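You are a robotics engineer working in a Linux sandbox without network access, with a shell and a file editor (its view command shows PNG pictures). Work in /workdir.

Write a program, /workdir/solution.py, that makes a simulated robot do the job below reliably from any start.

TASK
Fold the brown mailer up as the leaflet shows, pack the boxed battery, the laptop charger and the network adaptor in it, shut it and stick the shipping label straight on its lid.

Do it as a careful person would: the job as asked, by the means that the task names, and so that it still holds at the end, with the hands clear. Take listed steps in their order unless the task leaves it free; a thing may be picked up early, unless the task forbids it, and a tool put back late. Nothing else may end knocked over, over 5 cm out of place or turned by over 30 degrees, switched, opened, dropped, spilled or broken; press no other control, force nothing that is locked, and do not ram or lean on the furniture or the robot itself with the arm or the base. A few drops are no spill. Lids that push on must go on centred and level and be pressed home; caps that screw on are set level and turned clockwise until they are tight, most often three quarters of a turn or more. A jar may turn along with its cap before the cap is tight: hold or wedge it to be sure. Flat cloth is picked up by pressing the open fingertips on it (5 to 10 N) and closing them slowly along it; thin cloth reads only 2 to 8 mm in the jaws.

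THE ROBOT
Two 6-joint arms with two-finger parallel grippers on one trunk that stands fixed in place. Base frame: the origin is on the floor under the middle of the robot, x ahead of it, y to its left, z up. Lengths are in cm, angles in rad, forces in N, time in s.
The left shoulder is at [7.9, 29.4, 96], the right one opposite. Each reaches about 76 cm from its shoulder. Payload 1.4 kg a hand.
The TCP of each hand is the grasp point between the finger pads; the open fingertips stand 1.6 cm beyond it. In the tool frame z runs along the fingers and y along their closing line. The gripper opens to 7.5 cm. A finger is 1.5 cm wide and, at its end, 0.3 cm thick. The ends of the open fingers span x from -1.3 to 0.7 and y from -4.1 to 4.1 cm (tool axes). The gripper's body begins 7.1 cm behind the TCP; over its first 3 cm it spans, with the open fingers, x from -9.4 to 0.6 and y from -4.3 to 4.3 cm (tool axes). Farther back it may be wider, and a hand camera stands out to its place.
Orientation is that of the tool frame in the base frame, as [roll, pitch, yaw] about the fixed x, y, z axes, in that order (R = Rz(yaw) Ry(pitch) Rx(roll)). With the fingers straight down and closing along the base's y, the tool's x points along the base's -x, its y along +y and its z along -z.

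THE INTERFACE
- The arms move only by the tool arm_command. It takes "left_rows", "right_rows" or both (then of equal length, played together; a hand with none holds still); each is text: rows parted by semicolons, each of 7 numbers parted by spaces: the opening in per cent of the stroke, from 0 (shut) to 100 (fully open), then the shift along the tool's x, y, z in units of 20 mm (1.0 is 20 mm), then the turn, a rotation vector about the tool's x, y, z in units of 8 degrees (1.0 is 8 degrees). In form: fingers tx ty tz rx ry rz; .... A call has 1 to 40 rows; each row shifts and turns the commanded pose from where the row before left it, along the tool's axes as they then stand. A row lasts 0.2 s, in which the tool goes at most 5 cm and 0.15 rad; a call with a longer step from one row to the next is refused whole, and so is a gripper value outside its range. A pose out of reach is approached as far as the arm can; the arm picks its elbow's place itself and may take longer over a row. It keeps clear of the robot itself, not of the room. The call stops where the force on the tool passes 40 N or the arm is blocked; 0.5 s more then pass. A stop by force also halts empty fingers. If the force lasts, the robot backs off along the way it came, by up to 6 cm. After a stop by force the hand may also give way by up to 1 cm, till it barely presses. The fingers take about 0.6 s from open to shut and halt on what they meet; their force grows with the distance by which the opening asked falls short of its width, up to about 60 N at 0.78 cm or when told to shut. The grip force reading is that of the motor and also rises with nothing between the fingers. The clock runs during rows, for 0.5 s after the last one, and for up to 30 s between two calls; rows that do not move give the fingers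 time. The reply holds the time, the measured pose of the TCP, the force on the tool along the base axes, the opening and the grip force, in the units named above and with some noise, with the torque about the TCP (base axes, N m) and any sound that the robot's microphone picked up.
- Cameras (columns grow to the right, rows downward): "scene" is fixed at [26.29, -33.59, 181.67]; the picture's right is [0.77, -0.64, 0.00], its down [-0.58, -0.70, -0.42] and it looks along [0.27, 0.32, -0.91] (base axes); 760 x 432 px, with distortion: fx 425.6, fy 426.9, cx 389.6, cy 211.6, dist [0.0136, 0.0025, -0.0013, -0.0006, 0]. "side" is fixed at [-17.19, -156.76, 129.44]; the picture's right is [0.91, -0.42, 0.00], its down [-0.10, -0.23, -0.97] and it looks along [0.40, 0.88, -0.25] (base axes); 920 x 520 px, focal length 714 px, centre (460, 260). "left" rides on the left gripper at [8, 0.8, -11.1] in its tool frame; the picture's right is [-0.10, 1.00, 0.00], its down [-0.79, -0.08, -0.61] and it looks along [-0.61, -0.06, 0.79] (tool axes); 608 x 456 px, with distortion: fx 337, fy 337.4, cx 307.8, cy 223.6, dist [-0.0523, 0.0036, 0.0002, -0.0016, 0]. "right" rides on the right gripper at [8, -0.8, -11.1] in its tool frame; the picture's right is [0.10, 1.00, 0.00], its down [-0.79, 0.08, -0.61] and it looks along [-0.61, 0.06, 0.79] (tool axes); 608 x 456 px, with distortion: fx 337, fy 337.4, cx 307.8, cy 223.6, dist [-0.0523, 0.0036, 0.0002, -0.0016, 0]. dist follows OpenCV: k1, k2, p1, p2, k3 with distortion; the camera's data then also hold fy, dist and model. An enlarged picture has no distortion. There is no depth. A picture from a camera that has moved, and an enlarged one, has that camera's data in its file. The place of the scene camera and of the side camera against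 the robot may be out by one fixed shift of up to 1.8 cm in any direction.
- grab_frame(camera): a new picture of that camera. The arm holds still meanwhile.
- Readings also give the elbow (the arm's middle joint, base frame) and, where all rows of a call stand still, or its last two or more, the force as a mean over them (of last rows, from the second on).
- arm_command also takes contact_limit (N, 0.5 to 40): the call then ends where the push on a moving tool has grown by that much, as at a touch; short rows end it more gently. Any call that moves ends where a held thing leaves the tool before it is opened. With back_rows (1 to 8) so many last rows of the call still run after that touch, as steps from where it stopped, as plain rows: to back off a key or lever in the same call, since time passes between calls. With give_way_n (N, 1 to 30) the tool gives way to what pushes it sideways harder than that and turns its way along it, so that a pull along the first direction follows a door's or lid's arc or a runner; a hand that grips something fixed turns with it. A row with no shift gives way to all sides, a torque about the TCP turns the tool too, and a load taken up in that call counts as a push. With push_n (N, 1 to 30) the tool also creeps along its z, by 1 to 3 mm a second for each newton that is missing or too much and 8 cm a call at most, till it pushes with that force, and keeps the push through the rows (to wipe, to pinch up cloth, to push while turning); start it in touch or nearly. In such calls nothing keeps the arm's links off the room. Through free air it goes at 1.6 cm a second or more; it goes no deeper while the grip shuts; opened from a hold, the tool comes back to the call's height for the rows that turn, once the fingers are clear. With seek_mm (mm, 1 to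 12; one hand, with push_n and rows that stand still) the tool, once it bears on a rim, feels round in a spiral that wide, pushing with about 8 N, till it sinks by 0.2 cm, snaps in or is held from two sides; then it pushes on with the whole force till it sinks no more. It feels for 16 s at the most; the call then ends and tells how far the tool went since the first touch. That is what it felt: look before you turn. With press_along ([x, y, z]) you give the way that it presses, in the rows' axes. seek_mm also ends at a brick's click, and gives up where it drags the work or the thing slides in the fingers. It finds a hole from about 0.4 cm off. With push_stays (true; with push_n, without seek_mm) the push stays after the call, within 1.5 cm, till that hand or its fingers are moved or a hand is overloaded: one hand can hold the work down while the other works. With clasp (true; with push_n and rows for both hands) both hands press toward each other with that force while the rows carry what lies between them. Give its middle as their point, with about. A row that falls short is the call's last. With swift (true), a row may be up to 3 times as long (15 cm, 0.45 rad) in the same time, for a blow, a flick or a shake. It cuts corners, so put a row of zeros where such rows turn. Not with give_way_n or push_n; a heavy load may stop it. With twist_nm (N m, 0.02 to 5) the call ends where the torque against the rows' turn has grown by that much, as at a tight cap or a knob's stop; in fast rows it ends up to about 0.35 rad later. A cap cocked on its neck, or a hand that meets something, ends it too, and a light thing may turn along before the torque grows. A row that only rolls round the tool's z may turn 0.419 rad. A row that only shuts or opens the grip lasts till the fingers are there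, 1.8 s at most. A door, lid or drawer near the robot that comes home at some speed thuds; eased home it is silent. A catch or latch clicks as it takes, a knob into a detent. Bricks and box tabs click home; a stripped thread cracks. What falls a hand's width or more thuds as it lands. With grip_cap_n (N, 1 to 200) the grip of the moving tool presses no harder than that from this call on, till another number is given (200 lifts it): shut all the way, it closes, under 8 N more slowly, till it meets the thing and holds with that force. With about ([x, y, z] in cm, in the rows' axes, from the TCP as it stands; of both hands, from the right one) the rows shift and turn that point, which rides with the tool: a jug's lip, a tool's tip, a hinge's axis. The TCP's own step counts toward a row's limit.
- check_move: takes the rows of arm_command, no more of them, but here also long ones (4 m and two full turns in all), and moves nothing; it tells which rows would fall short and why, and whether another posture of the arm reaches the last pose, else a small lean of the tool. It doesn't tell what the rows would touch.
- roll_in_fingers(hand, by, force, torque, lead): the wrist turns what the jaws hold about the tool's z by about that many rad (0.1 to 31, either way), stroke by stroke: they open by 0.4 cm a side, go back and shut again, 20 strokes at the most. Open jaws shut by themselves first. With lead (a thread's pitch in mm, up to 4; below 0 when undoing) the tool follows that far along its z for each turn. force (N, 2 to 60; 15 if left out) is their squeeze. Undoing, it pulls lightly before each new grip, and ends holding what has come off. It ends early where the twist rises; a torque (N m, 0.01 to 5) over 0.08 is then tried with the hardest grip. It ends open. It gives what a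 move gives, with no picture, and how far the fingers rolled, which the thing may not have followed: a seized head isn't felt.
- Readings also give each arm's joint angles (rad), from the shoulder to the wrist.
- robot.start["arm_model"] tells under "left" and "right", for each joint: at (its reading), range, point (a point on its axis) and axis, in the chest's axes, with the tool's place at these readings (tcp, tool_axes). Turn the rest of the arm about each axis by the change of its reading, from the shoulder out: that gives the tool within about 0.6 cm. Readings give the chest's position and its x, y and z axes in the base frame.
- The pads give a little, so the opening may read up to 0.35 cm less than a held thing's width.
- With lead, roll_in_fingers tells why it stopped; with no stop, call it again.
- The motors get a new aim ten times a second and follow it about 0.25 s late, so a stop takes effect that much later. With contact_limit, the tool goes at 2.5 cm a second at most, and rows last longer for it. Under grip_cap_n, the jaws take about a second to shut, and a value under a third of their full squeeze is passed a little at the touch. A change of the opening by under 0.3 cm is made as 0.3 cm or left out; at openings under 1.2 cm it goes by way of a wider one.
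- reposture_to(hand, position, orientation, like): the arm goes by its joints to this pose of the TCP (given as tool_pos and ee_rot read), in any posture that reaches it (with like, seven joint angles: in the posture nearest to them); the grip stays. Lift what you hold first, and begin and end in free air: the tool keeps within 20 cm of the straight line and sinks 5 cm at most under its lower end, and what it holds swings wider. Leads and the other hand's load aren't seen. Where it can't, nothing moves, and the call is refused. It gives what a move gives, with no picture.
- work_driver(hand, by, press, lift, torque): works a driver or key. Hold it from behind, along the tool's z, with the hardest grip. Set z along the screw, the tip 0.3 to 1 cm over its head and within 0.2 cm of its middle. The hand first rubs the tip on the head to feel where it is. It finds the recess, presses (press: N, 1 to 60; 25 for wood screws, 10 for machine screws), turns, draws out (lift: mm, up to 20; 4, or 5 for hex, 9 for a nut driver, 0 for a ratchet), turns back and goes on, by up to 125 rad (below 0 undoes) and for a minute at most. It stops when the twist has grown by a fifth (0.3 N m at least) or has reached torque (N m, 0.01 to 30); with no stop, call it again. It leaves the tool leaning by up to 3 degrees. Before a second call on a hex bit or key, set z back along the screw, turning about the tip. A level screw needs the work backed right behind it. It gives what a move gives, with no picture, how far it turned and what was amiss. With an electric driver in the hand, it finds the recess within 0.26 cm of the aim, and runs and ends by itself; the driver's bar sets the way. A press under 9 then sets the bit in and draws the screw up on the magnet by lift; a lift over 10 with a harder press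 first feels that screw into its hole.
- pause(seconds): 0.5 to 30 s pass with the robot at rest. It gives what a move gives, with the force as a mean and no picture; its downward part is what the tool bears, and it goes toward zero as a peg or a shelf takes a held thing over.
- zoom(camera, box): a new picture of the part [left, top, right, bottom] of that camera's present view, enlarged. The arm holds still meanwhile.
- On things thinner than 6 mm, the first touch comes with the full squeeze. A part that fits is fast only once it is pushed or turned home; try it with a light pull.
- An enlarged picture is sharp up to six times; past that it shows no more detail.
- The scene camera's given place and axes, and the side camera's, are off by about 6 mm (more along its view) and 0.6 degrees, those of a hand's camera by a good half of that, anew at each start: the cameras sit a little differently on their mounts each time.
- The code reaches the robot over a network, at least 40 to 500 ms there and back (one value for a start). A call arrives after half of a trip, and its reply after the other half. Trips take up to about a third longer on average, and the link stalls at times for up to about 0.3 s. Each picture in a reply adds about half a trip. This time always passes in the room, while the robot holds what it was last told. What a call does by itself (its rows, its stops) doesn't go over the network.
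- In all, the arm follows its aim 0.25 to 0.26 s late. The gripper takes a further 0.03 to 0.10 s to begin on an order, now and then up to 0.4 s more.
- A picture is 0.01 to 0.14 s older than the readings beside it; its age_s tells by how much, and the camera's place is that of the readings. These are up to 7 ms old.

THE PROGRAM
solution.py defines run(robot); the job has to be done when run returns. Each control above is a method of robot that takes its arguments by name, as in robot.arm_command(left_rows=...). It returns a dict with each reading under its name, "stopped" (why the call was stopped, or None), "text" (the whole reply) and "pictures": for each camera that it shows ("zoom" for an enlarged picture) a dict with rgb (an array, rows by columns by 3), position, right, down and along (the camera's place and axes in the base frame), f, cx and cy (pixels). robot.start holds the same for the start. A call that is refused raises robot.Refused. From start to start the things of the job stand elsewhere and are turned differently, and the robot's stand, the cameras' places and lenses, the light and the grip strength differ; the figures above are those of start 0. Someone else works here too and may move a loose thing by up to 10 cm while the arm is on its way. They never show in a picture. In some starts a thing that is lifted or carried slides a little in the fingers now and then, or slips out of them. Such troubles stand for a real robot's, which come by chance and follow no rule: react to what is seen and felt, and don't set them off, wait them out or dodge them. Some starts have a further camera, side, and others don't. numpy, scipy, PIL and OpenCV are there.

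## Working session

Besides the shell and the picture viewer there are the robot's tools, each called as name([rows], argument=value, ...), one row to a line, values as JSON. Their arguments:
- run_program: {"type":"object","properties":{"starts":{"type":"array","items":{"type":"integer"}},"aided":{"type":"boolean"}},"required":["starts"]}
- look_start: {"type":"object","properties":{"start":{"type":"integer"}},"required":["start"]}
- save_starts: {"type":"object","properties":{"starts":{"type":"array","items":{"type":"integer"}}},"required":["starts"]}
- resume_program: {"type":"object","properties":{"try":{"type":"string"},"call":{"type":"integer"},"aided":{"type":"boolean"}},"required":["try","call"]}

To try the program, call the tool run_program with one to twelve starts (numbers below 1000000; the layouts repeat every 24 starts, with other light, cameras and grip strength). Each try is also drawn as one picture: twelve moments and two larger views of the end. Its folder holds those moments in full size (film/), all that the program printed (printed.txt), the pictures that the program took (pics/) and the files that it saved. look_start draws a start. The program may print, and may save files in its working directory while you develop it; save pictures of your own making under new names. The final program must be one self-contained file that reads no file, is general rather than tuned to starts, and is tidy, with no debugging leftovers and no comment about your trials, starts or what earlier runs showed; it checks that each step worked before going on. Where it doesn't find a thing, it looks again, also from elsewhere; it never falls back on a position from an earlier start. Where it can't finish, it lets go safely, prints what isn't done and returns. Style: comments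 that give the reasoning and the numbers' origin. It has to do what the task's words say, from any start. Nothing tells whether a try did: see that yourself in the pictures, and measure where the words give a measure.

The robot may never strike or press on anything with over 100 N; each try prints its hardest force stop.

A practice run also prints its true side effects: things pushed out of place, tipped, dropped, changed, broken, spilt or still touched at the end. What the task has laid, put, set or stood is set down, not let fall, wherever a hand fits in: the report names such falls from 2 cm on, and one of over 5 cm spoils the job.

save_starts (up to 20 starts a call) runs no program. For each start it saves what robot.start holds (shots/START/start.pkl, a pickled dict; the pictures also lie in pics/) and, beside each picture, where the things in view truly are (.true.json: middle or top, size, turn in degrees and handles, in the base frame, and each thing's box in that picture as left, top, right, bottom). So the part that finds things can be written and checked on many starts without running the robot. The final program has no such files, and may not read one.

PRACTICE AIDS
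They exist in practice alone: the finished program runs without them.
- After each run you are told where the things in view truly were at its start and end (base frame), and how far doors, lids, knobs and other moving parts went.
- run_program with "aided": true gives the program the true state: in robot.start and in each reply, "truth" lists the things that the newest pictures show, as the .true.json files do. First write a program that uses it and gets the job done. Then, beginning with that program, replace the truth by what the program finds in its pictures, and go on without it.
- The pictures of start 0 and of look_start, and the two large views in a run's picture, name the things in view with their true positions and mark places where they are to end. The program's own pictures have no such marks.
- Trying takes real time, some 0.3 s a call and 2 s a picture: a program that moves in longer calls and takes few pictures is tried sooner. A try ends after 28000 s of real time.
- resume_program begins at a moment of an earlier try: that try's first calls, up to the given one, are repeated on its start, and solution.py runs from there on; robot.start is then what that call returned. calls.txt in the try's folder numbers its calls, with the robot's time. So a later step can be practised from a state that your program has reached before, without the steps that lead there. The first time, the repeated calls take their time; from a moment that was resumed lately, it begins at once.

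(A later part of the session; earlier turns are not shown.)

```bash
cd /workdir; cat exp/base.py exp/e.py exp/pack.py exp/t.py
```

```text
def pull(R):
    B,V=box(R); G=pose(rot(UP*rad(-90)),[42.3,-1,74])
    P=lambda B,k,y,z: hand(B,[k*17,y,z],[0,.25,-1],[k,-.3,0])
    both(R,lambda s,k:[P(B,k,6.5,5)],grip=0)
    both(R,lambda s,k:[P(B,k,6.5,.3),(P(B,k,6.5,.1),V(0,0,-2))],4)
    both(R,lambda s,k:[(P(blend(B,G,t),k,5.3,.1),V(0,-2.2,-2)) for t in (0,.25,.5,.75,1)],4)
    both(R,lambda s,k:[P(G,k,6.5,.5),P(G,k,6.5,8)],8); say(R,G,'right')
def resync(R,side):
    T=R.read(side); R.reply=R.robot.reposture_to(hand=side,position=[float(v) for v in T[:3,3]],orientation=[float(v) for v in Rotation.from_matrix(T[:3,:3]).as_euler('xyz')])
    R.cmd[side]=T; R.goal[side]=R.cal[side].true_pose(T); R.push[side]=np.zeros(3)
def arc(a,r,X,off=.45): return np.array([X,-4.9-r*np.cos(rad(a))-off*np.sin(rad(a)),max(.15,.15+r*np.sin(rad(a))-off*np.cos(rad(a)))])
def keyed(keys):
    ks=sorted(keys); v=np.array([keys[k] for k in ks],float)
    return lambda a: ori(*[np.interp(a,ks,v[:,i]) for i in range(3)])
class Push:
    def __init__(s,R,side,B,crease,panel,point,keys,moment,rest=None,tip=TIP,floor=.25):
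        s.__dict__.update(locals()); s.ori=keyed(keys); s.rest=rest or {}
        _,p,ax,_=PANELS[crease]; s.r=abs(np.cross([*ax,0],np.array(point)-[*p,0])[2])
    def geo(s,a):
        F=panel_frames({**s.rest,s.crease:a})[s.panel]; p=apply(F,s.point); p[2]=max(p[2],s.floor); return p,F[:3,2]
    def at(s,a,k=1.,out=0):
        p,n=s.geo(a); return (H(s.B,p-n*out,s.ori(a),s.tip),s.B[:3,:3]@n*k*s.moment/s.r)
    def now(s,a0):
        t=apply(inv(s.B)@s.R.at(s.side),s.tip); A=np.arange(a0-60,a0+30,.5)
        return A[np.argmin([abs((t-s.geo(a)[0])@s.geo(a)[1]) for a in A])]
    def go(s,a0,a1,k0=1,k1=1,speed=8,**o):
        n=max(1,int(abs(a1-a0)/6)); s.R.move(s.side,[s.at(a0+(a1-a0)*i/n,k0+(k1-k0)*i/n) for i in range(n+1)],speed=speed,**o)
    def lead(s,a0,a1,step=15,cap=14,speed=8):
        s.corr=getattr(s,'corr',np.zeros(3))
        def W(a):
            Q=s.B[:3,:3]@panel_frames({**s.rest,s.crease:a})[s.panel][:3,:3]; T,F=s.at(a,np.interp(a,(0,45,90,140),(.2,.75,1,1.3))); F=F+Q@s.corr
            return T,F*min(1,cap/np.linalg.norm(F)),Q
        A=np.linspace(a0,a1,int(np.ceil(abs(a1-a0)/step))+1); out=''
        for a,b in zip(A,A[1:]):
            for i in range(3):
                s.R.move(s.side,[W(c)[:2] for c in (np.linspace(a,b,4)[1:] if i==0 else [b])],speed=speed); T,F,Q=W(b)
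                e=(apply(T,s.tip)-apply(s.R.at(s.side),s.tip))@Q; s.corr=s.corr+2*(e-np.clip(e,-.15,.15))
                if np.linalg.norm(e)<.6: break
            out+=' %.0f:%d:%.0f'%(b,i,np.linalg.norm(F))
        print('  lead',out,s.corr.round(1))
    def apex(s,a,k=1):
        for i in range(3):
            e=a-s.now(a); say(s.R,s.B,s.side,'apex %.0f e %.1f k %.2f'%(a,e,k),s.tip)
            if e<2: break
            k+=min(rad(e)*s.r*2.2*s.r/s.moment,1.); s.R.move(s.side,[s.at(a,k)])
        return k
def crack(R):
    B,V=box(R)
    op=40; Rm=ori(0,8,-90); tip=np.array([0.,-op*.0375*np.sign(Rm[1,1]),1.6]); X=-4
    P=lambda y,z: H(B,[X,y,z],Rm,tip)
    E=lambda a,r=17.02: P(4.9-r*np.cos(rad(a)),r*np.sin(rad(a))+.05)
    R.move('left',P(-13,8),grip=op)
    hold(R,'right',[2,8,.3],ori(-35,10,10),20)
    push=6
    for attempt in range(3):
        R.move('left',[P(-13,2)])
        R.move('left',[P(-13,.05),(P(-13,.05),V(0,0,-2.5)),(E(0),V(0,push+1,-2.5))],speed=3); say(R,B,'left','',tip)
        F=lambda a: (lambda c,s: V(0,push*c+2*s,2*c-push*s))(np.cos(rad(a)),np.sin(rad(a)))
        R.move('left',[(E(a),F(a)) for a in range(3,46,3)],speed=8); say(R,B,'left',45,tip)
        ok=np.linalg.norm(apply(R.at('left'),tip)-apply(E(45),tip))<1.5
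        R.move('left',[E(45),E(25,19),P(-14.5,4)],speed=8); say(R,B,'left','off',tip)
        if ok: break
def front(R):
    B,V=box(R); X=-5; Rm=ori(16,35,-90)
    R.move('left',[H(B,[X,-13.8,3],Rm),H(B,[X,-13.8,.5],Rm)],grip=0,speed=8)
    R.move('left',[H(B,[X,-10.6,.5],Rm)],speed=4); say(R,B,'left','in')
    unhold(R,'right',4); say(R,B,'left','free')
    hold(R,'right',[1,0,.3],ori(-11,3,17),20,above=5); B,V=box(R); say(R,B,'left','held')
    P=Push(R,'left',B,'front','front',(X,-4.9-5.6,-.5),{0:(16,35,-90),90:(22,40,-90)},26)
    P.go(5,30,.5,1.2,speed=5); say(R,B,'left',30)
    P.go(30,60,1.2,1,speed=5); say(R,B,'left',60)
    P.go(60,90); k=P.apex(90)
    P.go(90,35,k,0); say(R,B,'left','back')
    unhold(R,'right',3); hold(R,'right',[2,3.8,.3],ori(-21,3,0),20,above=3)
def M(k,p): return np.array(p,float)*(k,1,1)
def O(k,tx,ty,az): return ori(k*tx,ty,k*az)
def wait(R,t): R.reply=R.robot.pause(seconds=t)
def wg(R,side): return 'w%.2f g%.0f'%(R.reply[side+'_gripper_width'],R.reply[side+'_grip_force'])
def other(side): return 'left' if side=='right' else 'right'
def walls(R):
    return {n:ang(R,n+' wall') for n in ('front','back')}
def lidpush(R,side,B):
    k=SG[side]; return Push(R,side,B,'back','flap',(k*8.7,24.5,-.9),{a:(-k*x,y,-k*z) for a,(x,y,z) in {12:(42,34,15),60:(62,22,15),100:(55,5,15)}.items()},28,tip=np.array([.3,0,-1.2]))
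def back(R):
    B,V=box(R)
    unhold(R,'right',3); hold(R,'right',[7,0.5,.3],ori(-35,8,80),20,above=3); B,V=box(R)
    P=lidpush(R,'left',B); T=P.at(9,0)[0]
    R.move('left',[H(B,[-16,-5,14],ori(30,30,0)),shifted(T,V(-6,-2,7)),shifted(T,V(-5,0,0))])
    R.move('left',[T],speed=4)
    P.go(9,30,0,1,10); P.go(30,70,1,1,12); say(R,B,'left',70,P.tip)
    P.go(70,35,1,0,15)
    R.move('right',[R.aim('right'),shifted(R.aim('right'),V(3,0,3))])
    B,V=box(R); hold(R,'right',[20.5,0,.3],ori(-40,0,90),25,100,above=3); B,V=box(R); P.B=B
    P.go(35,90,0,1,15); P.go(90,105,speed=15)
    def at(a,l,n,x,y,key,Mo,mu=0):
        F=panel_frames({'back':a,'lid':l})[n]; return H(B,apply(F,(x,y,-.5)),ori(*key)),B[:3,:3]@(F[:3,2]-mu*F[:3,1])*Mo/(y-4.9)
    R.move('left',[at(*w) for w in ((104,10,'flap',-6.5,23.5,(42,-8,15),30),(112,8,'lid',-6,19.5,(37,-12,15),30,.4),(122,4,'lid',-5,15,(33,-12,15),30,.4),(131,0,'back',-3,11.6,(28,-12,15),30,.4),(138,0,'back',-3,11.4,(28,-8,15),50),(144,0,'back',-3,11.4,(28,-4,15),90))],speed=8)
    wait(R,4); say(R,B,'left','apex')
    R.move('left',[at(130,0,'back',-3,11.4,(28,-8,15),20),at(112,0,'lid',-5,15,(33,-12,15),10),at(95,0,'flap',-6.5,23.5,(42,-8,15),3),at(78,0,'flap',-8,23.5,(55,0,15),0)],speed=12); say(R,B,'left','back')
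    R.move('left',[shifted(R.aim('left'),V(-10,0,0)),H(B,[-18,-3,16],ori(40,10,0)),H(B,[-12,-10,12],ori(20,20,-60))])
def over(R):
    B,V=box(R); X=4
    P=Push(R,'left',B,'front','front',(X,-4.9-6,-.5),{0:(16,35,-90),90:(22,40,-90)},24)
    R.move('left',[H(B,(X-3,-13,9),ori(16,20,-90)),H(B,(X,-14,1.5),P.ori(0)),P.at(15,0)[0]])
    P.go(15,90,0,1,12); P.go(90,133,1,1.3,12); P.go(133,143,1.3,3.3); wait(R,4); say(R,B,'left','apex')
    P.go(143,70,2,0,15); say(R,B,'left','back')
    R.move('left',[H(B,[X,-10,11],P.ori(90)),park(B,-1)]); unhold(R,'right',6)
def park(B,k): return H(B,M(k,[22,-5,16]),O(k,-30,15,45))
def pinch(R,side,force=15,lean=0):
    k=SG[side]; B,V=box(R); a=walls(R)['front']-lean
    Rm=rot([rad(90-a),0,0])@O(k,-20,0,90); p=apply(panel_frames({'front':a})['front'],(k*6,-4.9-4.2,0))
    T=H(B,p,Rm)
    R.move(side,[park(B,k),shifted(T,V(k*1,-.5,6)),T],grip=55)
    R.move(side,[T]*4,grip=0,grip_cap_n=200)
    C=B@pose(p=(0,-4.9,.15)); T=C@pose(rot([-rad(88-lean-a),0,0]))@inv(C)@T
    R.move(side,[(T,V(0,0,-force))]); say(R,B,side,'pinch '+wg(R,side))
def unpinch(R,side):
    k=SG[side]; B,V=box(R); T=R.aim(side)
    R.move(side,[T]); R.move(side,[T]*3,grip=45); R.move(side,[shifted(T,V(k,-.5,6)),park(B,k)])
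def ears(R,side):
    k=SG[side]
    for which,y,key in (('front',-1,(-58,15,-10)),('back',1,(-55,35,-30))):
        B,V=box(R); name='%s %s ear'%(side,which); key=(k*key[0],key[1],k*key[2]); w=walls(R)
        P=Push(R,side,B,name,name,(k*13.1,y*6.8,-.6),{0:key},9,rest=w)
        T=P.at(-25,0)[0]
        R.move(side,[shifted(T,V(k*6,0,6)),shifted(T,V(k*3,0,1)),T],grip=0)
        P.go(-25,20,0,1,6); P.go(20,90,speed=6)
        if y>0: P.rest={**w,'back':70}
        P.go(90,138,speed=6); wait(R,3); say(R,B,side,138)
        P.go(138,70,1,0,10); R.move(side,[shifted(R.aim(side),V(k*6,0,3))]); say(R,B,side,'off')
def ears1(R): pinch(R,'right'); ears(R,'left')
def ears2(R): unpinch(R,'right'); pinch(R,'left'); ears(R,'right')
def upright(R,side):
    k=SG[side]; B,V=box(R); P=lidpush(R,side,B); T=P.at(52,0)[0]
    R.move(side,[H(B,M(k,(25,2,19)),O(k,-50,15,-10)),shifted(T,V(k*9,0,0)),T],grip=0); P.go(52,96,0,.6,15); say(R,B,side,'upright',P.tip); P.go(96,72,.5,0,15)
    R.move(side,[shifted(R.aim(side),V(k*10,0,0)),H(B,M(k,(26,0,16)),O(k,-52,20,-8))]); say(R,B,side,'rest')
def wallat(B,side,o,t,op,key,f=1.,Y=-1.2):
    k=SG[side]; F=panel_frames({side+' outer':o,side+' top':t/2,side+' inner':t/2})[side+' inner']; p=apply(F,(k*np.interp(t,(10,60),(23.3,22.6)),Y,-.5)); p[2]=max(p[2],.5); Rm=O(k,*key)
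    return H(B,p,Rm,np.array([0,-op*.0375*k*np.sign(Rm[0,1]),1.6])),B[:3,:3]@F[:3,2]*f,op
def side_up(R,side):
    k=SG[side]; o=other(side); B,V=box(R); T=R.aim(o); k0=(-52,20,-8); T0=wallat(B,side,0,0,0,k0,Y=-2)[0]
    R.move(side,[shifted(T0,V(k*5,0,5)),shifted(T0,V(k*5,0,0))],grip=0)
    R.move(o,[T,shifted(T,(0,0,3.8))],speed=6); say(R,B,o,'lifted')
    R.move(side,[T0],speed=10)
    R.move(o,[T,(T,V(0,0,-15))],speed=5); B,V=box(R)
    R.move(side,[wallat(B,side,a,0,0,k0,1.3,-2) for a in range(5,96,10)],speed=8); wait(R,2); say(R,B,side,95)
    R.move(side,[wallat(B,side,a,0,0,k0,0,-2) for a in range(85,34,-10)],speed=15); R.move(side,[H(B,M(k,(27,-2,12)),O(k,*k0))]); say(R,B,side,'off')
def roll(R,side):
    k=SG[side]; B,V=box(R); Y=2.5
    T0=wallat(B,side,12,0,0,(-52,28,-8),0,.8)[0]; R.move(side,[shifted(T0,V(k*7,-2,9)),shifted(T0,V(k*5,0,0)),T0],grip=0)
    R.move(side,[wallat(B,side,a,0,0,(-52,28,-8),0,.8) for a in (20,30,40)]+[wallat(B,side,a,5,0,(-52,28+(a-45)/10,-8),1.3,.8) for a in range(55,96,10)],speed=10)
    KEY=lambda t:(np.interp(t,(10,90),(-52,-20)),np.interp(t,(10,90),(33,38)),np.interp(t,(10,90),(-8,0)))
    R.move(side,[wallat(B,side,90,t,min(100,(t-10)*2.5),KEY(t),2.5,np.interp(t,(10,90),(.8,2))) for t in range(10,101,10)],speed=6)
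    def at(phi,r,F,w=None,tx=0):
        X=9.63-r*np.cos(rad(phi))-.15*np.sin(rad(phi)); z=7.45-r*np.sin(rad(phi))+.15*np.cos(rad(phi)); w=10.47-X if w is None else w
        Rm=O(k,tx,40,0); return H(B,(k*X,Y,z),Rm,np.array([0,-w/2*k*np.sign(Rm[0,1]),1.6])),V(k*F[0],0,F[1]),w/.075
    R.move(side,[at(15,4.5,(0,-3),6,-10),at(25,4.4,(-1,-4),5)]+[at(*a) for a in ((45,4.6,(-2,-4)),(58,5.,(-2,-3)),(70,5.,(-1,-2)),(80,4.9,(0,0)))],speed=3)
    T=at(90,4.9,(0,0))[0]
    R.move(side,[T]*4,grip=0); w0=R.reply[side+'_gripper_width']; say(R,B,side,'shut '+wg(R,side))
    T=at(90,5.2,(0,0))[0]; W=lambda f: wrench(T,V(0,0,-f),np.array([.3,0,-7.]))
    R.move(side,[T]*3,grip=22); HEARD.clear()
    for f,g in ((5,22),(5,.06),(28,.06),(28,22),(28,0),(28,22),(32,.1),(32,-.1)):
        R.move(side,[(T,W(f))]*2,grip=g if g>1 else (w0+g)/.075); print(f,g,wg(R,side),tab(R,side))
        if HEARD: break
    R.move(side,[(T,W(f))]*3,grip=22); print(tab(R,side)); R.move(side,[T]); R.move(side,[T]*2,grip=40)
    R.move(side,[shifted(T,T[:3,2]*-9),park(B,k)]); say(R,B,side,'away')
def up1(R): side_up(R,'right')
def up2(R): unpinch(R,'left'); pinch(R,'right'); side_up(R,'left'); upright(R,'left')
def roll1(R): roll(R,'left')
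def roll2(R): unpinch(R,'right'); pinch(R,'left'); roll(R,'right'); unpinch(R,'left'); B,V=box(R); shot(R,B,'scene',(0,0,5),20); say(R,B,'right','end')
PRESS=6
CAP={'left':7,'right':4}
def tab(R,side):
    o,t,i=[rad(ang(R,side+n)) for n in (' outer wall',' wall top',' inner wall')]
    return ' %.1f/%.1f/%.1f X%.2f z%.2f'%(*np.degrees([o,t,i]),10.32+7.3*np.cos(o)+.69*np.cos(o+t)+7.41*np.cos(o+t+i),.15+7.3*np.sin(o)+.69*np.sin(o+t)+7.41*np.sin(o+t+i))
UPR={'front':89,'back':89}
def on(n,p,a): return apply(panel_frames({**UPR,**a})[n],p)
def lidpinch(R,side):
    k=SG[side]; B,V=box(R); T=H(B,(k*7.8,5.05,11.5),O(k,-52,-1,-90))
    R.move(side,[park(B,k),shifted(T,T[:3,2]*-11),T],grip=45)
    R.move(side,[T]*4,grip=0,grip_cap_n=200); R.move(side,[(T,V(0,0,-8))]); say(R,B,side,'lid '+wg(R,side))
def release(R,side,d=7):
    B,V=box(R); T=R.aim(side); R.move(side,[T]); R.move(side,[T]*3,grip=45); R.move(side,[shifted(T,T[:3,2]*-d),park(B,SG[side])])
def wing(R,side):
    k=SG[side]; B,V=box(R); name=side+' wing'
    P=Push(R,side,B,name,name,(k*14.2,16.6,-.6),{0:(-k*68,35,-k*30)},11,rest=UPR); T=P.at(-20,0)[0]
    R.move(side,[H(B,M(k,(24,0,15)),P.ori(0)),shifted(T,V(k*4,0,0)),T],grip=0)
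    P.go(-20,20,0,.5,6); P.go(20,90,.5,1,8); P.go(90,140,1,1.5,8); wait(R,3); say(R,B,side,140)
    P.go(140,70,1,0,10); R.move(side,[shifted(R.aim(side),V(k*5,0,0)),park(B,k)]); say(R,B,side,'off')
def flap(R,side,apex=135):
    k=SG[side]; B,V=box(R); P=Push(R,side,B,'flap','flap',(k*4,27.2,-.6),{0:(k*2,22,-k*20),90:(k*6,30,-k*30)},22,rest=UPR); T=P.at(-15,0)[0]
    R.move(side,[shifted(T,V(k*6,-8,5)),shifted(T,V(0,0,4)),T],grip=0)
    P.lead(-15,apex); wait(R,3); say(R,B,side,apex)
    P.go(apex,60,1,0,10); R.move(side,[shifted(R.aim(side),V(k*3,-2,3)),H(B,M(k,(14,-6,24)),O(k,-25,15,70))]); say(R,B,side,'off')

def wedge(B,side,l,f,sf,sr):
    k=SG[side]; a={'lid':l,'flap':f}; p=on('flap',(0,21.68+sf,-.2),a); q=on('lid',(0,21.68-sr,-.2),a); d=q-p
    return H(B,(p+q)/2,rot([np.arctan2(d[2],d[1]),0,0])@O(k,-45,0,90)),np.zeros(3),min(100,np.linalg.norm(d)/.075)
def rear(B,side,l,sr,ty,f=0):
    k=SG[side]; Rm=rot([rad(ty),0,0])@O(k,-45,0,90); F=panel_frames({**UPR,'lid':l})['lid']
    return H(B,apply(F,(0,21.68-sr,-.2)),Rm,np.array([0,3.75*np.sign(Rm[1,1]),1.6])),B[:3,:3]@F[:3,2]*f,100
def tuck(R,side):
    k=SG[side]; o=other(side); B,V=box(R)
    hold(R,o,M(-k,(10.15,-3.4,7.6)),O(-k,-45,8,-20),12,above=4); B,V=box(R)
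    T=rear(B,side,-12,2,-20)[0]
    R.move(side,[shifted(T,V(k*8,-6,6)),shifted(T,V(k*3,-1,4)),T],grip=100)
    R.move(side,[rear(B,side,*a) for a in ((0,2,-20),(14,2.5,-18,1),(28,3,-15,1.5))],speed=5); say(R,B,side,28)
    for a in ((33,100,5,3.8),(36,120,4.8,4.2),(48,121,4.6,4.4),(58,119,3.8,4.2)):
        T,_,g=wedge(B,side,*a); R.move(side,[(T,V(0,-1,-1.5),g)],speed=4); say(R,B,side,str(a)+wg(R,side))
    R.move(side,[rear(B,side,66,3.5,25,2),rear(B,side,78,3,25,3)],speed=4); say(R,B,side,78)
    R.move(side,[rear(B,side,90,2.5,25,8)],speed=4); wait(R,3); say(R,B,side,90)
    R.move(side,[rear(B,side,90,2.5,25,0),shifted(rear(B,side,90,2.5,25,0)[0],V(0,0,8)),park(B,k)],speed=8); say(R,B,side,'off'); unhold(R,o); R.move(o,park(B,-k))
def wing1(R): lidpinch(R,'left'); wing(R,'right'); flap(R,'right')
def wing2(R): pinch(R,'right',lean=1); release(R,'left',11); wing(R,'left'); unpinch(R,'right')
def tuck1(R): tuck(R,'right'); B,V=box(R); shot(R,B,'scene',(0,0,8),20); say(R,B,'right','end')
def run(robot): SHOW[:]=['lid','flap','back wall']; steps_run(robot,[roll2,wing1,wing2,tuck1])
def joints(side,A,B,n=10):
    a,b=solve_arm(side,A)[0],solve_arm(side,B)[0]; return [chain(side,a+(b-a)*(i+1)/n)[-1] for i in range(n)]
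ITEMS={'boxed battery':((16.4,5.6,1.7),(0,0,.8)),'laptop charger':((9.2,4.4,2.3),(-2.6,.2,2.1)),'network adaptor':((6.6,2.6,1.6),(5.3,.2,2.1))}
def thing(R,name):
    t=truth(R.robot.grab_frame(camera='scene'))
    if name not in t: t=truth(R.robot.grab_frame(camera='side'))
    if name not in t: print('  ',name,'not seen'); return
    B,V=box(R); t=t[name]; print('  ',name,t['centre'],t['yaw'],t['tilt'],'in box',apply(inv(B),t['centre']).round(1)); return t
def pack(R,name):
    size,goal=ITEMS[name]; t=thing(R,name); B,V=box(R); side='left' if t['centre'][1]>0 else 'right'; k=SG[side]
    fr=panel_frames({**UPR,'lid':ang(R,'lid'),**{s+' '+n:90 for s in SIDES for n in ('outer','top','inner','front ear','back ear')}})
    best=[]
    for flip,tl,turn in itertools.product((0,180),range(-10,41,5),(90,270) if 'adap' in name else (0,180)):
        I=pose(rot(UP*rad(t['yaw']+flip)),[*t['centre'][:2],74]); G=H(np.eye(4),(0,0,.7),ori(-tl,0,90))
        P=B@pose(rot(UP*rad(turn)),goal)
        room=min(solve_arm(side,T)[1] for T in (I@G,shifted(I@G,UP*5),P@G,shifted(P@G,UP*8)))
        g=gaps_to_mailer(placed(inv(B),arm_balls(side,P@G,size[1]/.075)),fr); g2=min(gaps_to_mailer(placed(inv(B),arm_balls(side,I@G,(size[1]+2)/.075)),fr).values())
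        best.append((min(room,.25,g2/5)-abs(tl-(20 if 'adap' in name else 10))*.002,room,flip,tl,turn,min(g,key=g.get),(round(min(g.values()),1),round(g2,1)),I,G,P))
    best.sort(key=lambda b:-b[0]); print('  ',best[0][:7]); I,G,P=best[0][7:]
    T=I@G; op=min(100,(size[1]+2.4)/.075)
    R.move(side,joints(side,R.aim(side),shifted(T,T[:3,2]*-12))+[shifted(T,T[:3,2]*-4)],grip=op); f0=R.felt(side); R.move(side,[T],speed=6)
    R.move(side,[T]*6,grip=0,grip_cap_n=20); say(R,B,side,'grip '+wg(R,side))
    R.move(side,[shifted(T,UP*4)],speed=6,carrying=True); say(R,B,side,'lift '+wg(R,side)); print(R.force(side),f0)
    B,V=box(R); Q=P@G; hi=shifted(Q,V(0,-1.5,10-goal[2])); mid=blend(shifted(T,UP*10),shifted(hi,V(k*18,-4,1)),1)
    st=R.move(side,[shifted(T,V(0,-4,10))]+joints(side,shifted(T,V(0,-4,10)),mid)+[hi,shifted(Q,V(0,-.2,8.3-goal[2]))],speed=12,carrying=True); say(R,B,side,'over '+wg(R,side))
    if st: resync(R,side); return pack(R,name)
    e=R.aim(side)[:3,3]-R.at(side)[:3,3]
    for h in (2,.7,0):
        R.move(side,[shifted(Q,UP*h+e)],speed=4,carrying=True); say(R,B,side,'down %.1f'%h)
    thing(R,name); w=R.reply[side+'_gripper_width']; Q=R.aim(side)
    R.move(side,[Q]*3,grip=(size[1]+.35)/.075); say(R,B,side,'open '+wg(R,side))
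    R.move(side,[shifted(Q,UP*9+V(0,-.5,0))],speed=6); R.move(side,[park(B,k)]); thing(R,name); say(R,B,side,'end')
def leanlid(R,side,l):
    B,V=box(R); C=B@pose(p=(0,5.03,7.45)); T=H(B,(SG[side]*7.8,5.05,11.5),O(SG[side],-52,-1,-90)); a0=R.mem.get('lean',0)
    R.move(side,[(C@pose(rot([rad(a),0,0]))@inv(C)@T,V(0,0,-8)) for a in np.linspace(a0,l,5)[1:]],speed=6); R.mem['lean']=l; say(R,B,side,'lean')

def bend(R):
    pinch(R,'left',lean=0); B,V=box(R); P=Push(R,'right',B,'lid','lid',(7,20.2,.55),{0:(-46,52,63)},-24,rest=UPR); T=P.at(15,0)[0]
    R.move('right',[shifted(T,V(5,-5,2)),T],grip=0); P.go(15,0,0,0); P.go(0,-30,0,1); say(R,B,'right',-30); P.go(-30,-48,1,1.2); wait(R,3); say(R,B,'right',-48)
    P.go(-48,-5,1,0,12); R.move('right',[shifted(R.aim('right'),V(5,-6,2)),park(B,1)]); say(R,B,'right','off'); unpinch(R,'left')
def pack1(R): pack(R,'boxed battery')
def pack2(R): pack(R,'laptop charger')
def pack3(R): pack(R,'network adaptor'); B,V=box(R); shot(R,B,'scene',(0,0,5),20)
def run(robot): SHOW[:]=['lid','flap','back wall']; steps_run(robot,[roll2,bend,pack1,pack2,pack3])
def hinge(B,l): C=B@pose(p=(0,5.03,7.45)); return C@pose(rot([rad(l),0,0]))@inv(C)@B
def lidgrip(side,B,l): return H(hinge(B,l),(SG[side]*7.8,5.05,12),O(SG[side],-63,-1,-90))
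def lidpinch(R,side):
    k=SG[side]; B,V=box(R); l=ang(R,'lid'); T=lidgrip(side,B,l)
    R.move(side,joints(side,R.aim(side),H(B,apply(inv(B)@T,TIP)+(k*9,0,1),O(k,-63,-1,-90)))+[T],grip=55)
    R.move(side,[T]*4,grip=0,grip_cap_n=200); R.mem['lean']=l; say(R,B,side,'lid '+wg(R,side)); R.mem['B0']=B
def leanlid(R,side,l):
    B,V=box(R); R.move(side,[(lidgrip(side,R.mem['B0'],a),V(0,0,-8)) for a in np.linspace(R.mem['lean'],l,5)[1:]],speed=6); R.mem['lean']=l; say(R,B,side,'lean')
def flap(R,side,apex=135,L=20):
    k=SG[side]; B,V=box(R); P=Push(R,side,B,'flap','flap',(k*4,27.2,-.6),{0:(0,36,-k*12),90:(k*8,46,-k*15)},22,rest={**UPR,'lid':L}); T=P.at(-15,0)[0]
    R.move(side,[shifted(T,V(k*6,-8,5)),shifted(T,V(0,0,4)),T],grip=0)
    P.lead(-15,apex); wait(R,3); say(R,B,side,apex)
    P.go(apex,60,1,0,10); R.move(side,[shifted(R.aim(side),V(k*3,-3,2)),park(B,k)]); say(R,B,side,'off')
def wing(R,side,apex=125):
    k=SG[side]; B,V=box(R); name=side+' wing'; l=ang(R,'lid')
    P=Push(R,side,B,name,name,(k*14.2,16.6,-.6),{0:(-k*68,35,-k*30)},11,rest={**UPR,'lid':l}); T=P.at(-20,0)[0]
    R.move(side,[H(B,M(k,(24,0,15)),P.ori(0)),shifted(T,V(k*4,0,0)),T],grip=0)
    P.go(-20,20,0,.5,6); P.go(20,90,.5,1,8); P.go(90,apex,1,1.5,8); wait(R,2); say(R,B,side,apex)
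    P.go(apex,55,1,0,10); R.move(side,[shifted(R.aim(side),V(k*5,0,0)),park(B,k)]); say(R,B,side,'off')
def unlid(R,side):
    B,V=box(R); T=R.aim(side); R.move(side,[T]); R.move(side,[T]*3,grip=45); say(R,B,side,'let go'); T=shifted(T,V(SG[side]*9.5,-.5,2)); R.move(side,[T]+joints(side,T,park(B,SG[side])))
def wing1(R): lidpinch(R,'left'); leanlid(R,'left',30); leanlid(R,'left',20); flap(R,'right'); leanlid(R,'left',0); wing(R,'right')
def wing2(R): SEEN['lid']=0; pinch(R,'right',lean=1); unlid(R,'left'); wing(R,'left'); unpinch(R,'right')
def guide(B,side,l,w,f=0,gap=0):
    k=SG[side]; a={**UPR,'lid':l,side+' wing':w}; F=panel_frames(a)
    p=on(side+' wing',(k*(9.22+4.6),17.9,-.2),a); q=on('lid',(k*6.8,20.0,-.3-gap),a); y=unit(q-p)
    z0=O(k,-60,20,0)[:,2]; z=unit(z0-y*(z0@y)); x=np.cross(y,z); x*=np.sign(x[2])
    return B@pose(frame(z,x),(p+q)/2-z*1.6),B[:3,:3]@(F[side+' wing'][:3,2]*2.3*f+F['lid'][:3,2]*np.interp(l,(0,30),(0,1))),min(100,np.linalg.norm(q-p)/.075)
def guidein(R):
    B,V=box(R); l=ang(R,'lid')
    def near(s):
        T,_,g=guide(B,s,l,80,0,.8); return [(shifted(T,V(SG[s]*d,0,d*.3)),np.zeros(3),g) for d in (8,1.5)]
    both(R,lambda s,k:near(s),10); say(R,B,'left','near')
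    both(R,lambda s,k:[guide(B,s,l,82,.5,.6),guide(B,s,l,98,1,.3)],4); say(R,B,'left',98)
    for a in (12,24,36):
        both(R,lambda s,k:[guide(B,s,a,98,1)],4); say(R,B,'left',a); say(R,B,'right',a)
    shot(R,B,'scene',(0,0,8),20)
def tuck(R,side):
    k=SG[side]; o=other(side); B,V=box(R); T=R.aim(side)
    R.move(side,[T],grip=100); R.move(side,[shifted(T,T[:3,2]*-7)]); say(R,B,side,'out')
    T=rear(B,side,30,3.2,-15)[0]
    R.move(side,[shifted(T,V(k*9,0,6)),shifted(T,V(k*3,0,4)),T],grip=100); say(R,B,side,'on')
    for a in ((36,90,4.9,3.6),(36,105,4.9,4),(38,118,4.8,4.2)):
        T,_,g=wedge(B,side,*a); R.move(side,[(T,V(0,-1,-1.5),g)],speed=4); say(R,B,side,str(a)+wg(R,side))
    T=R.aim(o); R.move(o,[T],grip=100); R.move(o,[shifted(T,T[:3,2]*-7),park(B,-k)]); say(R,B,side,'alone')
    def two(l,p,f):
        F=panel_frames({**UPR,'lid':l})['lid']; q=apply(F,(0,21.68-4.2,-.2)); p=on('flap',(0,21.68+p[1],-.2),{'lid':l,'flap':p[0]}) if p[0]>0 else np.array([0,*p]); d=q-p
        return H(B,(p+q)/2,rot([np.arctan2(d[2],d[1]),0,0])@O(k,-45,0,90)),B[:3,:3]@F[:3,2]*f,np.linalg.norm(d)/.075
    for a in ((48,(118,4.6),3),(58,(116,3.8),4),(66,(111,3.0),5),(76,(-5.1,8.6),6),(84,(-5.4,8.8),7),(90,(-5.5,9),9)):
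        R.move(side,[two(*a)],speed=4); say(R,B,side,str(a)+wg(R,side))
    wait(R,3); say(R,B,side,90); T=R.aim(side)
    R.move(side,[T,shifted(T,V(0,0,8)),park(B,k)],speed=8); say(R,B,side,'off')
def tuck1(R): tuck(R,'right'); B,V=box(R); shot(R,B,'scene',(0,0,8),20); wait(R,10); say(R,B,'right','end')
def run(robot): SHOW[:]=['lid','flap']; steps_run(robot,[pack3,wing1,wing2,guidein,tuck1])
```

```bash
cd /workdir; cat dev/log; for r in 083 082 081 080 079; do echo == $r; cat runs/${r}_start4/log.txt | cut -c1-200 | tail -22; done
```

```text
#!/bin/bash
cd /workdir; cat $(dev/last)/log.txt | grep -v 'trunk' | sed 's/  */ /g; s/\[ /[/g; s/ \]/]/g' | cut -c1-${1:-220}
== 083
6 [-0.11 -2.37  1.12] F [2.6 7.3 2.1] M [-61.   2.  74.] w0.03 g49 [58.4, -30.1, 82.2] -102.0 0 [81.5, 82.8]
7 [-0.12 -2.36  1.12] F [3.1 7.  2.1] M [-54.   4.  92.] w0.03 g48 [58.4, -30.1, 82.2] -102.0 0 [81.5, 82.8]
8 [-0.13 -2.35  1.1 ] F [2.2 7.7 2. ] M [-64. -14.  73.] w0.03 g49 [58.4, -30.1, 82.2] -102.0 0 [81.5, 82.9]
9 [-0.38 -0.86  3.34] F [0.6 1.7 2.1] M [-56.  -4.  20.] w0.03 g48 [60.0, -30.1, 84.0] -99.0 12 [82.8, 85.1]
== 082
== take
   shipping label [58.4, -30.0, 81.5] -102.0 0 in box [33.9  7.9  7.5]
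top [-0.1 -0.1  0.2] F [-0.1  1.9 -4.5] M [-6. -7. -5.] w0.00 g37 [58.4, -30.0, 81.5] -102.0 0 [81.5, 81.6]
top [ 0.  -0.2  0. ] F [ 0.5 -1.3 -9.4] M [66.  6. 15.] w0.00 g37 [58.4, -30.0, 81.5] -102.0 0 [81.5, 81.6]
off [ 0.1 -0.1  2.5] F [-0.5  1.7  2.5] M [-87.  -3. -13.] w0.00 g38 [58.4, -30.0, 81.5] -102.0 0 [81.5, 81.6]
at [ 0.1 -2.3  0.5] F [-1.   3.2 -2. ] M [  6. -20. -23.] w3.30 g0 [58.4, -30.0, 81.5] -102.0 0 [81.5, 81.6]
shut [ 0.  -2.5  1. ] F [ 0.5  6.6 -4.4] M [14.  1.  8.] w0.03 g52 [58.4, -30.1, 82.2] -102.0 0 [81.5, 82.8]
up [ 0.  -2.4  1.2] F [ 2.7 -4.3  9.6] M [-160.   57.   55.] w0.03 g52 [58.4, -30.1, 82.2] -102.0 0 [81.5, 82.9]
== 081
18.9 [54.78, -29.34, 83.38] 0.03 [([58.4, -30.1, 82.2], 0), ([62.8, -30.9, 77.7], 0)]
clock: 18.9
left_tool_pos: [32.77, 22.15, 99.03]
left_ee_rot: [3.135, 0.0, -3.14]
left_contact_force: [0.0, 0.1, -0.1]
left_mean force: [0.07, 0.07, -0.09]
left_ft_torque: [0.0, -0.02, -0.01]
left_gripper_width: 7.5
left_grip_force: 0.2
left_joint angles: [0.25, 0.19, 0.0, 1.576, 1.377, 1.578, 0.251]
left_elbow: [12.79, 28.3, 121.89]
right_tool_pos: [54.78, -29.34, 83.38]
right_ee_rot: [-2.077, 0.017, -1.682]
right_contact_force: [-4.6, 3.2, -2.4]
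right_mean force: [-4.39, 3.03, -2.29]
right_ft_torque: [0.24, 0.0, -0.2]
right_gripper_width: 0.03
right_grip_force: 48.7
right_joint angles: [0.185, 0.618, 0.0, 2.281, -0.803, 1.822, -1.408]
right_elbow: [23.01, -26.8, 117.5]
chest position: [-0.03, -0.0, 95.97]
chest axes: [[1.0, 0.0, 0.0002], [0.0, 1.0, 0.0], [-0.0002, 0.0, 1.0]]
== 080
== take
   shipping label [58.4, -30.0, 81.5] -102.0 0 in box [33.9  7.9  7.5]
at [-0.3 -2.   0.3] F [ 0.1  3.4 -2.6] M [ 25. -11.   3.] w2.73 g0 [58.4, -30.0, 81.5] -102.0 0 [81.5, 81.6]
shut [-0.3 -1.7  0.6] F [-0.   2.6 -2.3] M [14.  0. -3.] w0.03 g49 [58.4, -30.1, 82.2] -102.0 0 [81.5, 82.9]
(0, 0, -15)None [-0.2 -2.2 -0.2] F [ -1.8   5.1 -16.9] M [-22. -24. -52.] w0.03 g49 [58.4, -30.1, 82.2] -102.0 0 [81.5, 82.8]
(0, 0, -22)None [-0.1 -2.5 -0.8] F [ -1.1   3.5 -21.6] M [-49. -13. -39.] w0.03 g49 [58.4, -30.1, 82.2] -102.0 0 [81.5, 82.8]
(0, 0, -29)stopped in row 5 (right hand): the arm was blocked [-0.2 -2.1  0.5] F [0. 0. 0.] M [0. 0. 0.] w0.03 g50 [58.1, -30.0, 82.1] -101.0 0 [81.5, 82.8]
(0, 0, -35)stopped in row 13 (right hand): the arm was blocke [-0.2 -2.6  0.5] F [0. 0. 0.] M [0. 0. 0.] w0.03 g49 [57.6, -29.9, 82.2] -100.0 0 [81.5, 82.8]
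(0, -12, -28)stopped in row 13 (right hand): the arm was blocke [-0.1 -3.1  0.5] F [0. 0. 0.] M [0. 0. 0.] w0.03 g49 [57.2, -29.7, 82.2] -99.0 0 [81.5, 82.9]
(0, -20, -26)stopped in row 13 (right hand): the arm was blocke [-0.1 -3.8  0.5] F [0. 0. 0.] M [0. 0. 0.] w0.03 g50 [56.5, -29.6, 82.2] -98.0 0 [81.5, 82.9]
(0, -27, -24)stopped in row 13 (right hand): the arm was blocke [-0.  -4.3  0.6] F [0. 0. 0.] M [0. 0. 0.] w0.03 g50 [56.1, -29.5, 82.2] -96.0 0 [81.5, 82.9]
(0, 0, -20)stopped in row 8 (right hand): the force on the to [-0.  -4.2  0.7] F [0. 0. 0.] M [0. 0. 0.] w0.03 g49 [56.1, -29.5, 82.2] -96.0 0 [81.5, 83.0]
(0, 16, -20)stopped in row 9 (right hand): the force on the to [-0.  -4.2  0.7] F [0. 0. 0.] M [0. 0. 0.] w0.03 g49 [56.1, -29.5, 82.2] -96.0 0 [81.5, 83.0]
(0, 24, -22)stopped in row 10 (right hand): the force on the t [-0.  -4.2  0.7] F [0. 0. 0.] M [0. 0. 0.] w0.03 g48 [56.1, -29.5, 82.2] -96.0 0 [81.5, 82.9]
(0, 0, -20)stopped in row 9 (right hand): the force on the to [-0.  -4.3  0.6] F [0. 0. 0.] M [0. 0. 0.] w0.03 g49 [56.1, -29.5, 82.2] -96.0 0 [81.5, 82.9]
(15, 0, -22)stopped in row 11 (right hand): the force on the t [ 0.  -4.2  0.6] F [0. 0. 0.] M [0. 0. 0.] w0.03 g49 [56.1, -29.5, 82.2] -96.0 0 [81.5, 82.9]
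(-15, 0, -22)stopped in row 11 (right hand): the force on the t [-0.2 -4.3  0.6] F [0. 0. 0.] M [0. 0. 0.] w0.03 g49 [56.1, -29.5, 82.2] -96.0 0 [81.5, 82.9]
(0, 0, 4)stopped in row 6 (right hand): the force on the to [-0.  -4.2  0.7] F [0. 0. 0.] M [0. 0. 0.] w0.03 g49 [56.1, -29.5, 82.2] -96.0 0 [81.5, 82.9]
== 079
== take
   shipping label [58.4, -30.0, 81.5] -102.0 0 in box [33.9  7.9  7.5]
at 0.5 [-0.  -1.8  0.5] F [-0.3  2.9 -2.7] M [ 32. -16.  -6.] w2.25 g0 [58.4, -30.0, 81.5] -102.0 0 [81.5, 81.6]
shut [-0.2 -1.8  0.6] F [-0.   2.6 -2.4] M [25. -5. -8.] w0.03 g49 [58.4, -30.1, 82.1] -102.0 0 [81.5, 82.7]
(0, 0, 5) [-0.1 -1.7  0.7] F [-0.5  3.6  2.3] M [ 12.  -9. -19.] w0.03 g49 [58.4, -30.1, 82.1] -102.0 0 [81.5, 82.7]
(0, 0, 10) [-0.1 -1.6  0.9] F [-0.2  3.1  6.8] M [ 26.  -6. -12.] w0.03 g48 [58.4, -30.1, 82.1] -102.0 0 [81.5, 82.7]
(0, -8, 6) [-0.3 -1.8  0.7] F [ 0.1 -3.6  2.8] M [ 14.  -5. -11.] w0.03 g48 [58.4, -30.1, 82.1] -102.0 0 [81.5, 82.7]
off [-0.1 -6.1  2.2] F [-0.  -2.2  2.5] M [-39.   8.  -4.] w2.22 g0 [58.4, -30.0, 81.5] -102.0 0 [81.5, 81.6]
at 0.1 [-0.1 -1.4  0.2] F [ 0.4  1.1 -1.8] M [35. -5.  9.] w2.22 g0 [58.4, -30.0, 81.5] -102.0 0 [81.5, 81.6]
shut [-0.1 -1.4  0.4] F [ 1.4  0.9 -1.7] M [31. 12. 36.] w0.03 g51 [58.4, -30.1, 82.1] -102.0 0 [81.5, 82.7]
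(0, 0, 5) [-0.1 -1.3  0.6] F [1.  1.7 3. ] M [23.  9. 25.] w0.03 g51 [58.4, -30.1, 82.1] -102.0 0 [81.5, 82.7]
(0, 0, 10) [-0.1 -1.3  0.8] F [0.9 2.2 7.1] M [33.  8. 20.] w0.03 g50 [58.4, -30.1, 82.1] -102.0 0 [81.5, 82.7]
(0, -8, 6) [-0.3 -1.5  0.5] F [ 1.8 -4.5  3.3] M [16. 16. 31.] w0.03 g51 [58.4, -30.1, 82.1] -102.0 0 [81.5, 82.7]
off [ 0.1 -5.8  1.9] F [-0.1 -2.3  2.9] M [-43.  11.  -2.] w2.22 g0 [58.4, -30.0, 81.5] -102.0 0 [81.5, 81.6]
at -0.3 [ 0.  -1.3 -0.2] F [ 0.3  3.1 -2.1] M [26. -7.  8.] w2.22 g0 [58.1, -30.2, 82.3] -104.0 39 [79.4, 85.3]
shut [-0.1 -1.   0.5] F [ 1.1  3.2 -2.4] M [11.  6. 24.] w0.00 g48 [58.8, -30.3, 82.0] -105.0 1 [81.3, 82.7]
(0, 0, 5) [-0.5  0.5  3.8] F [ 0.3  1.2 -0.5] M [17. -3.  3.] w0.00 g48 [60.3, -30.2, 84.4] -106.0 14 [83.1, 85.8]
```

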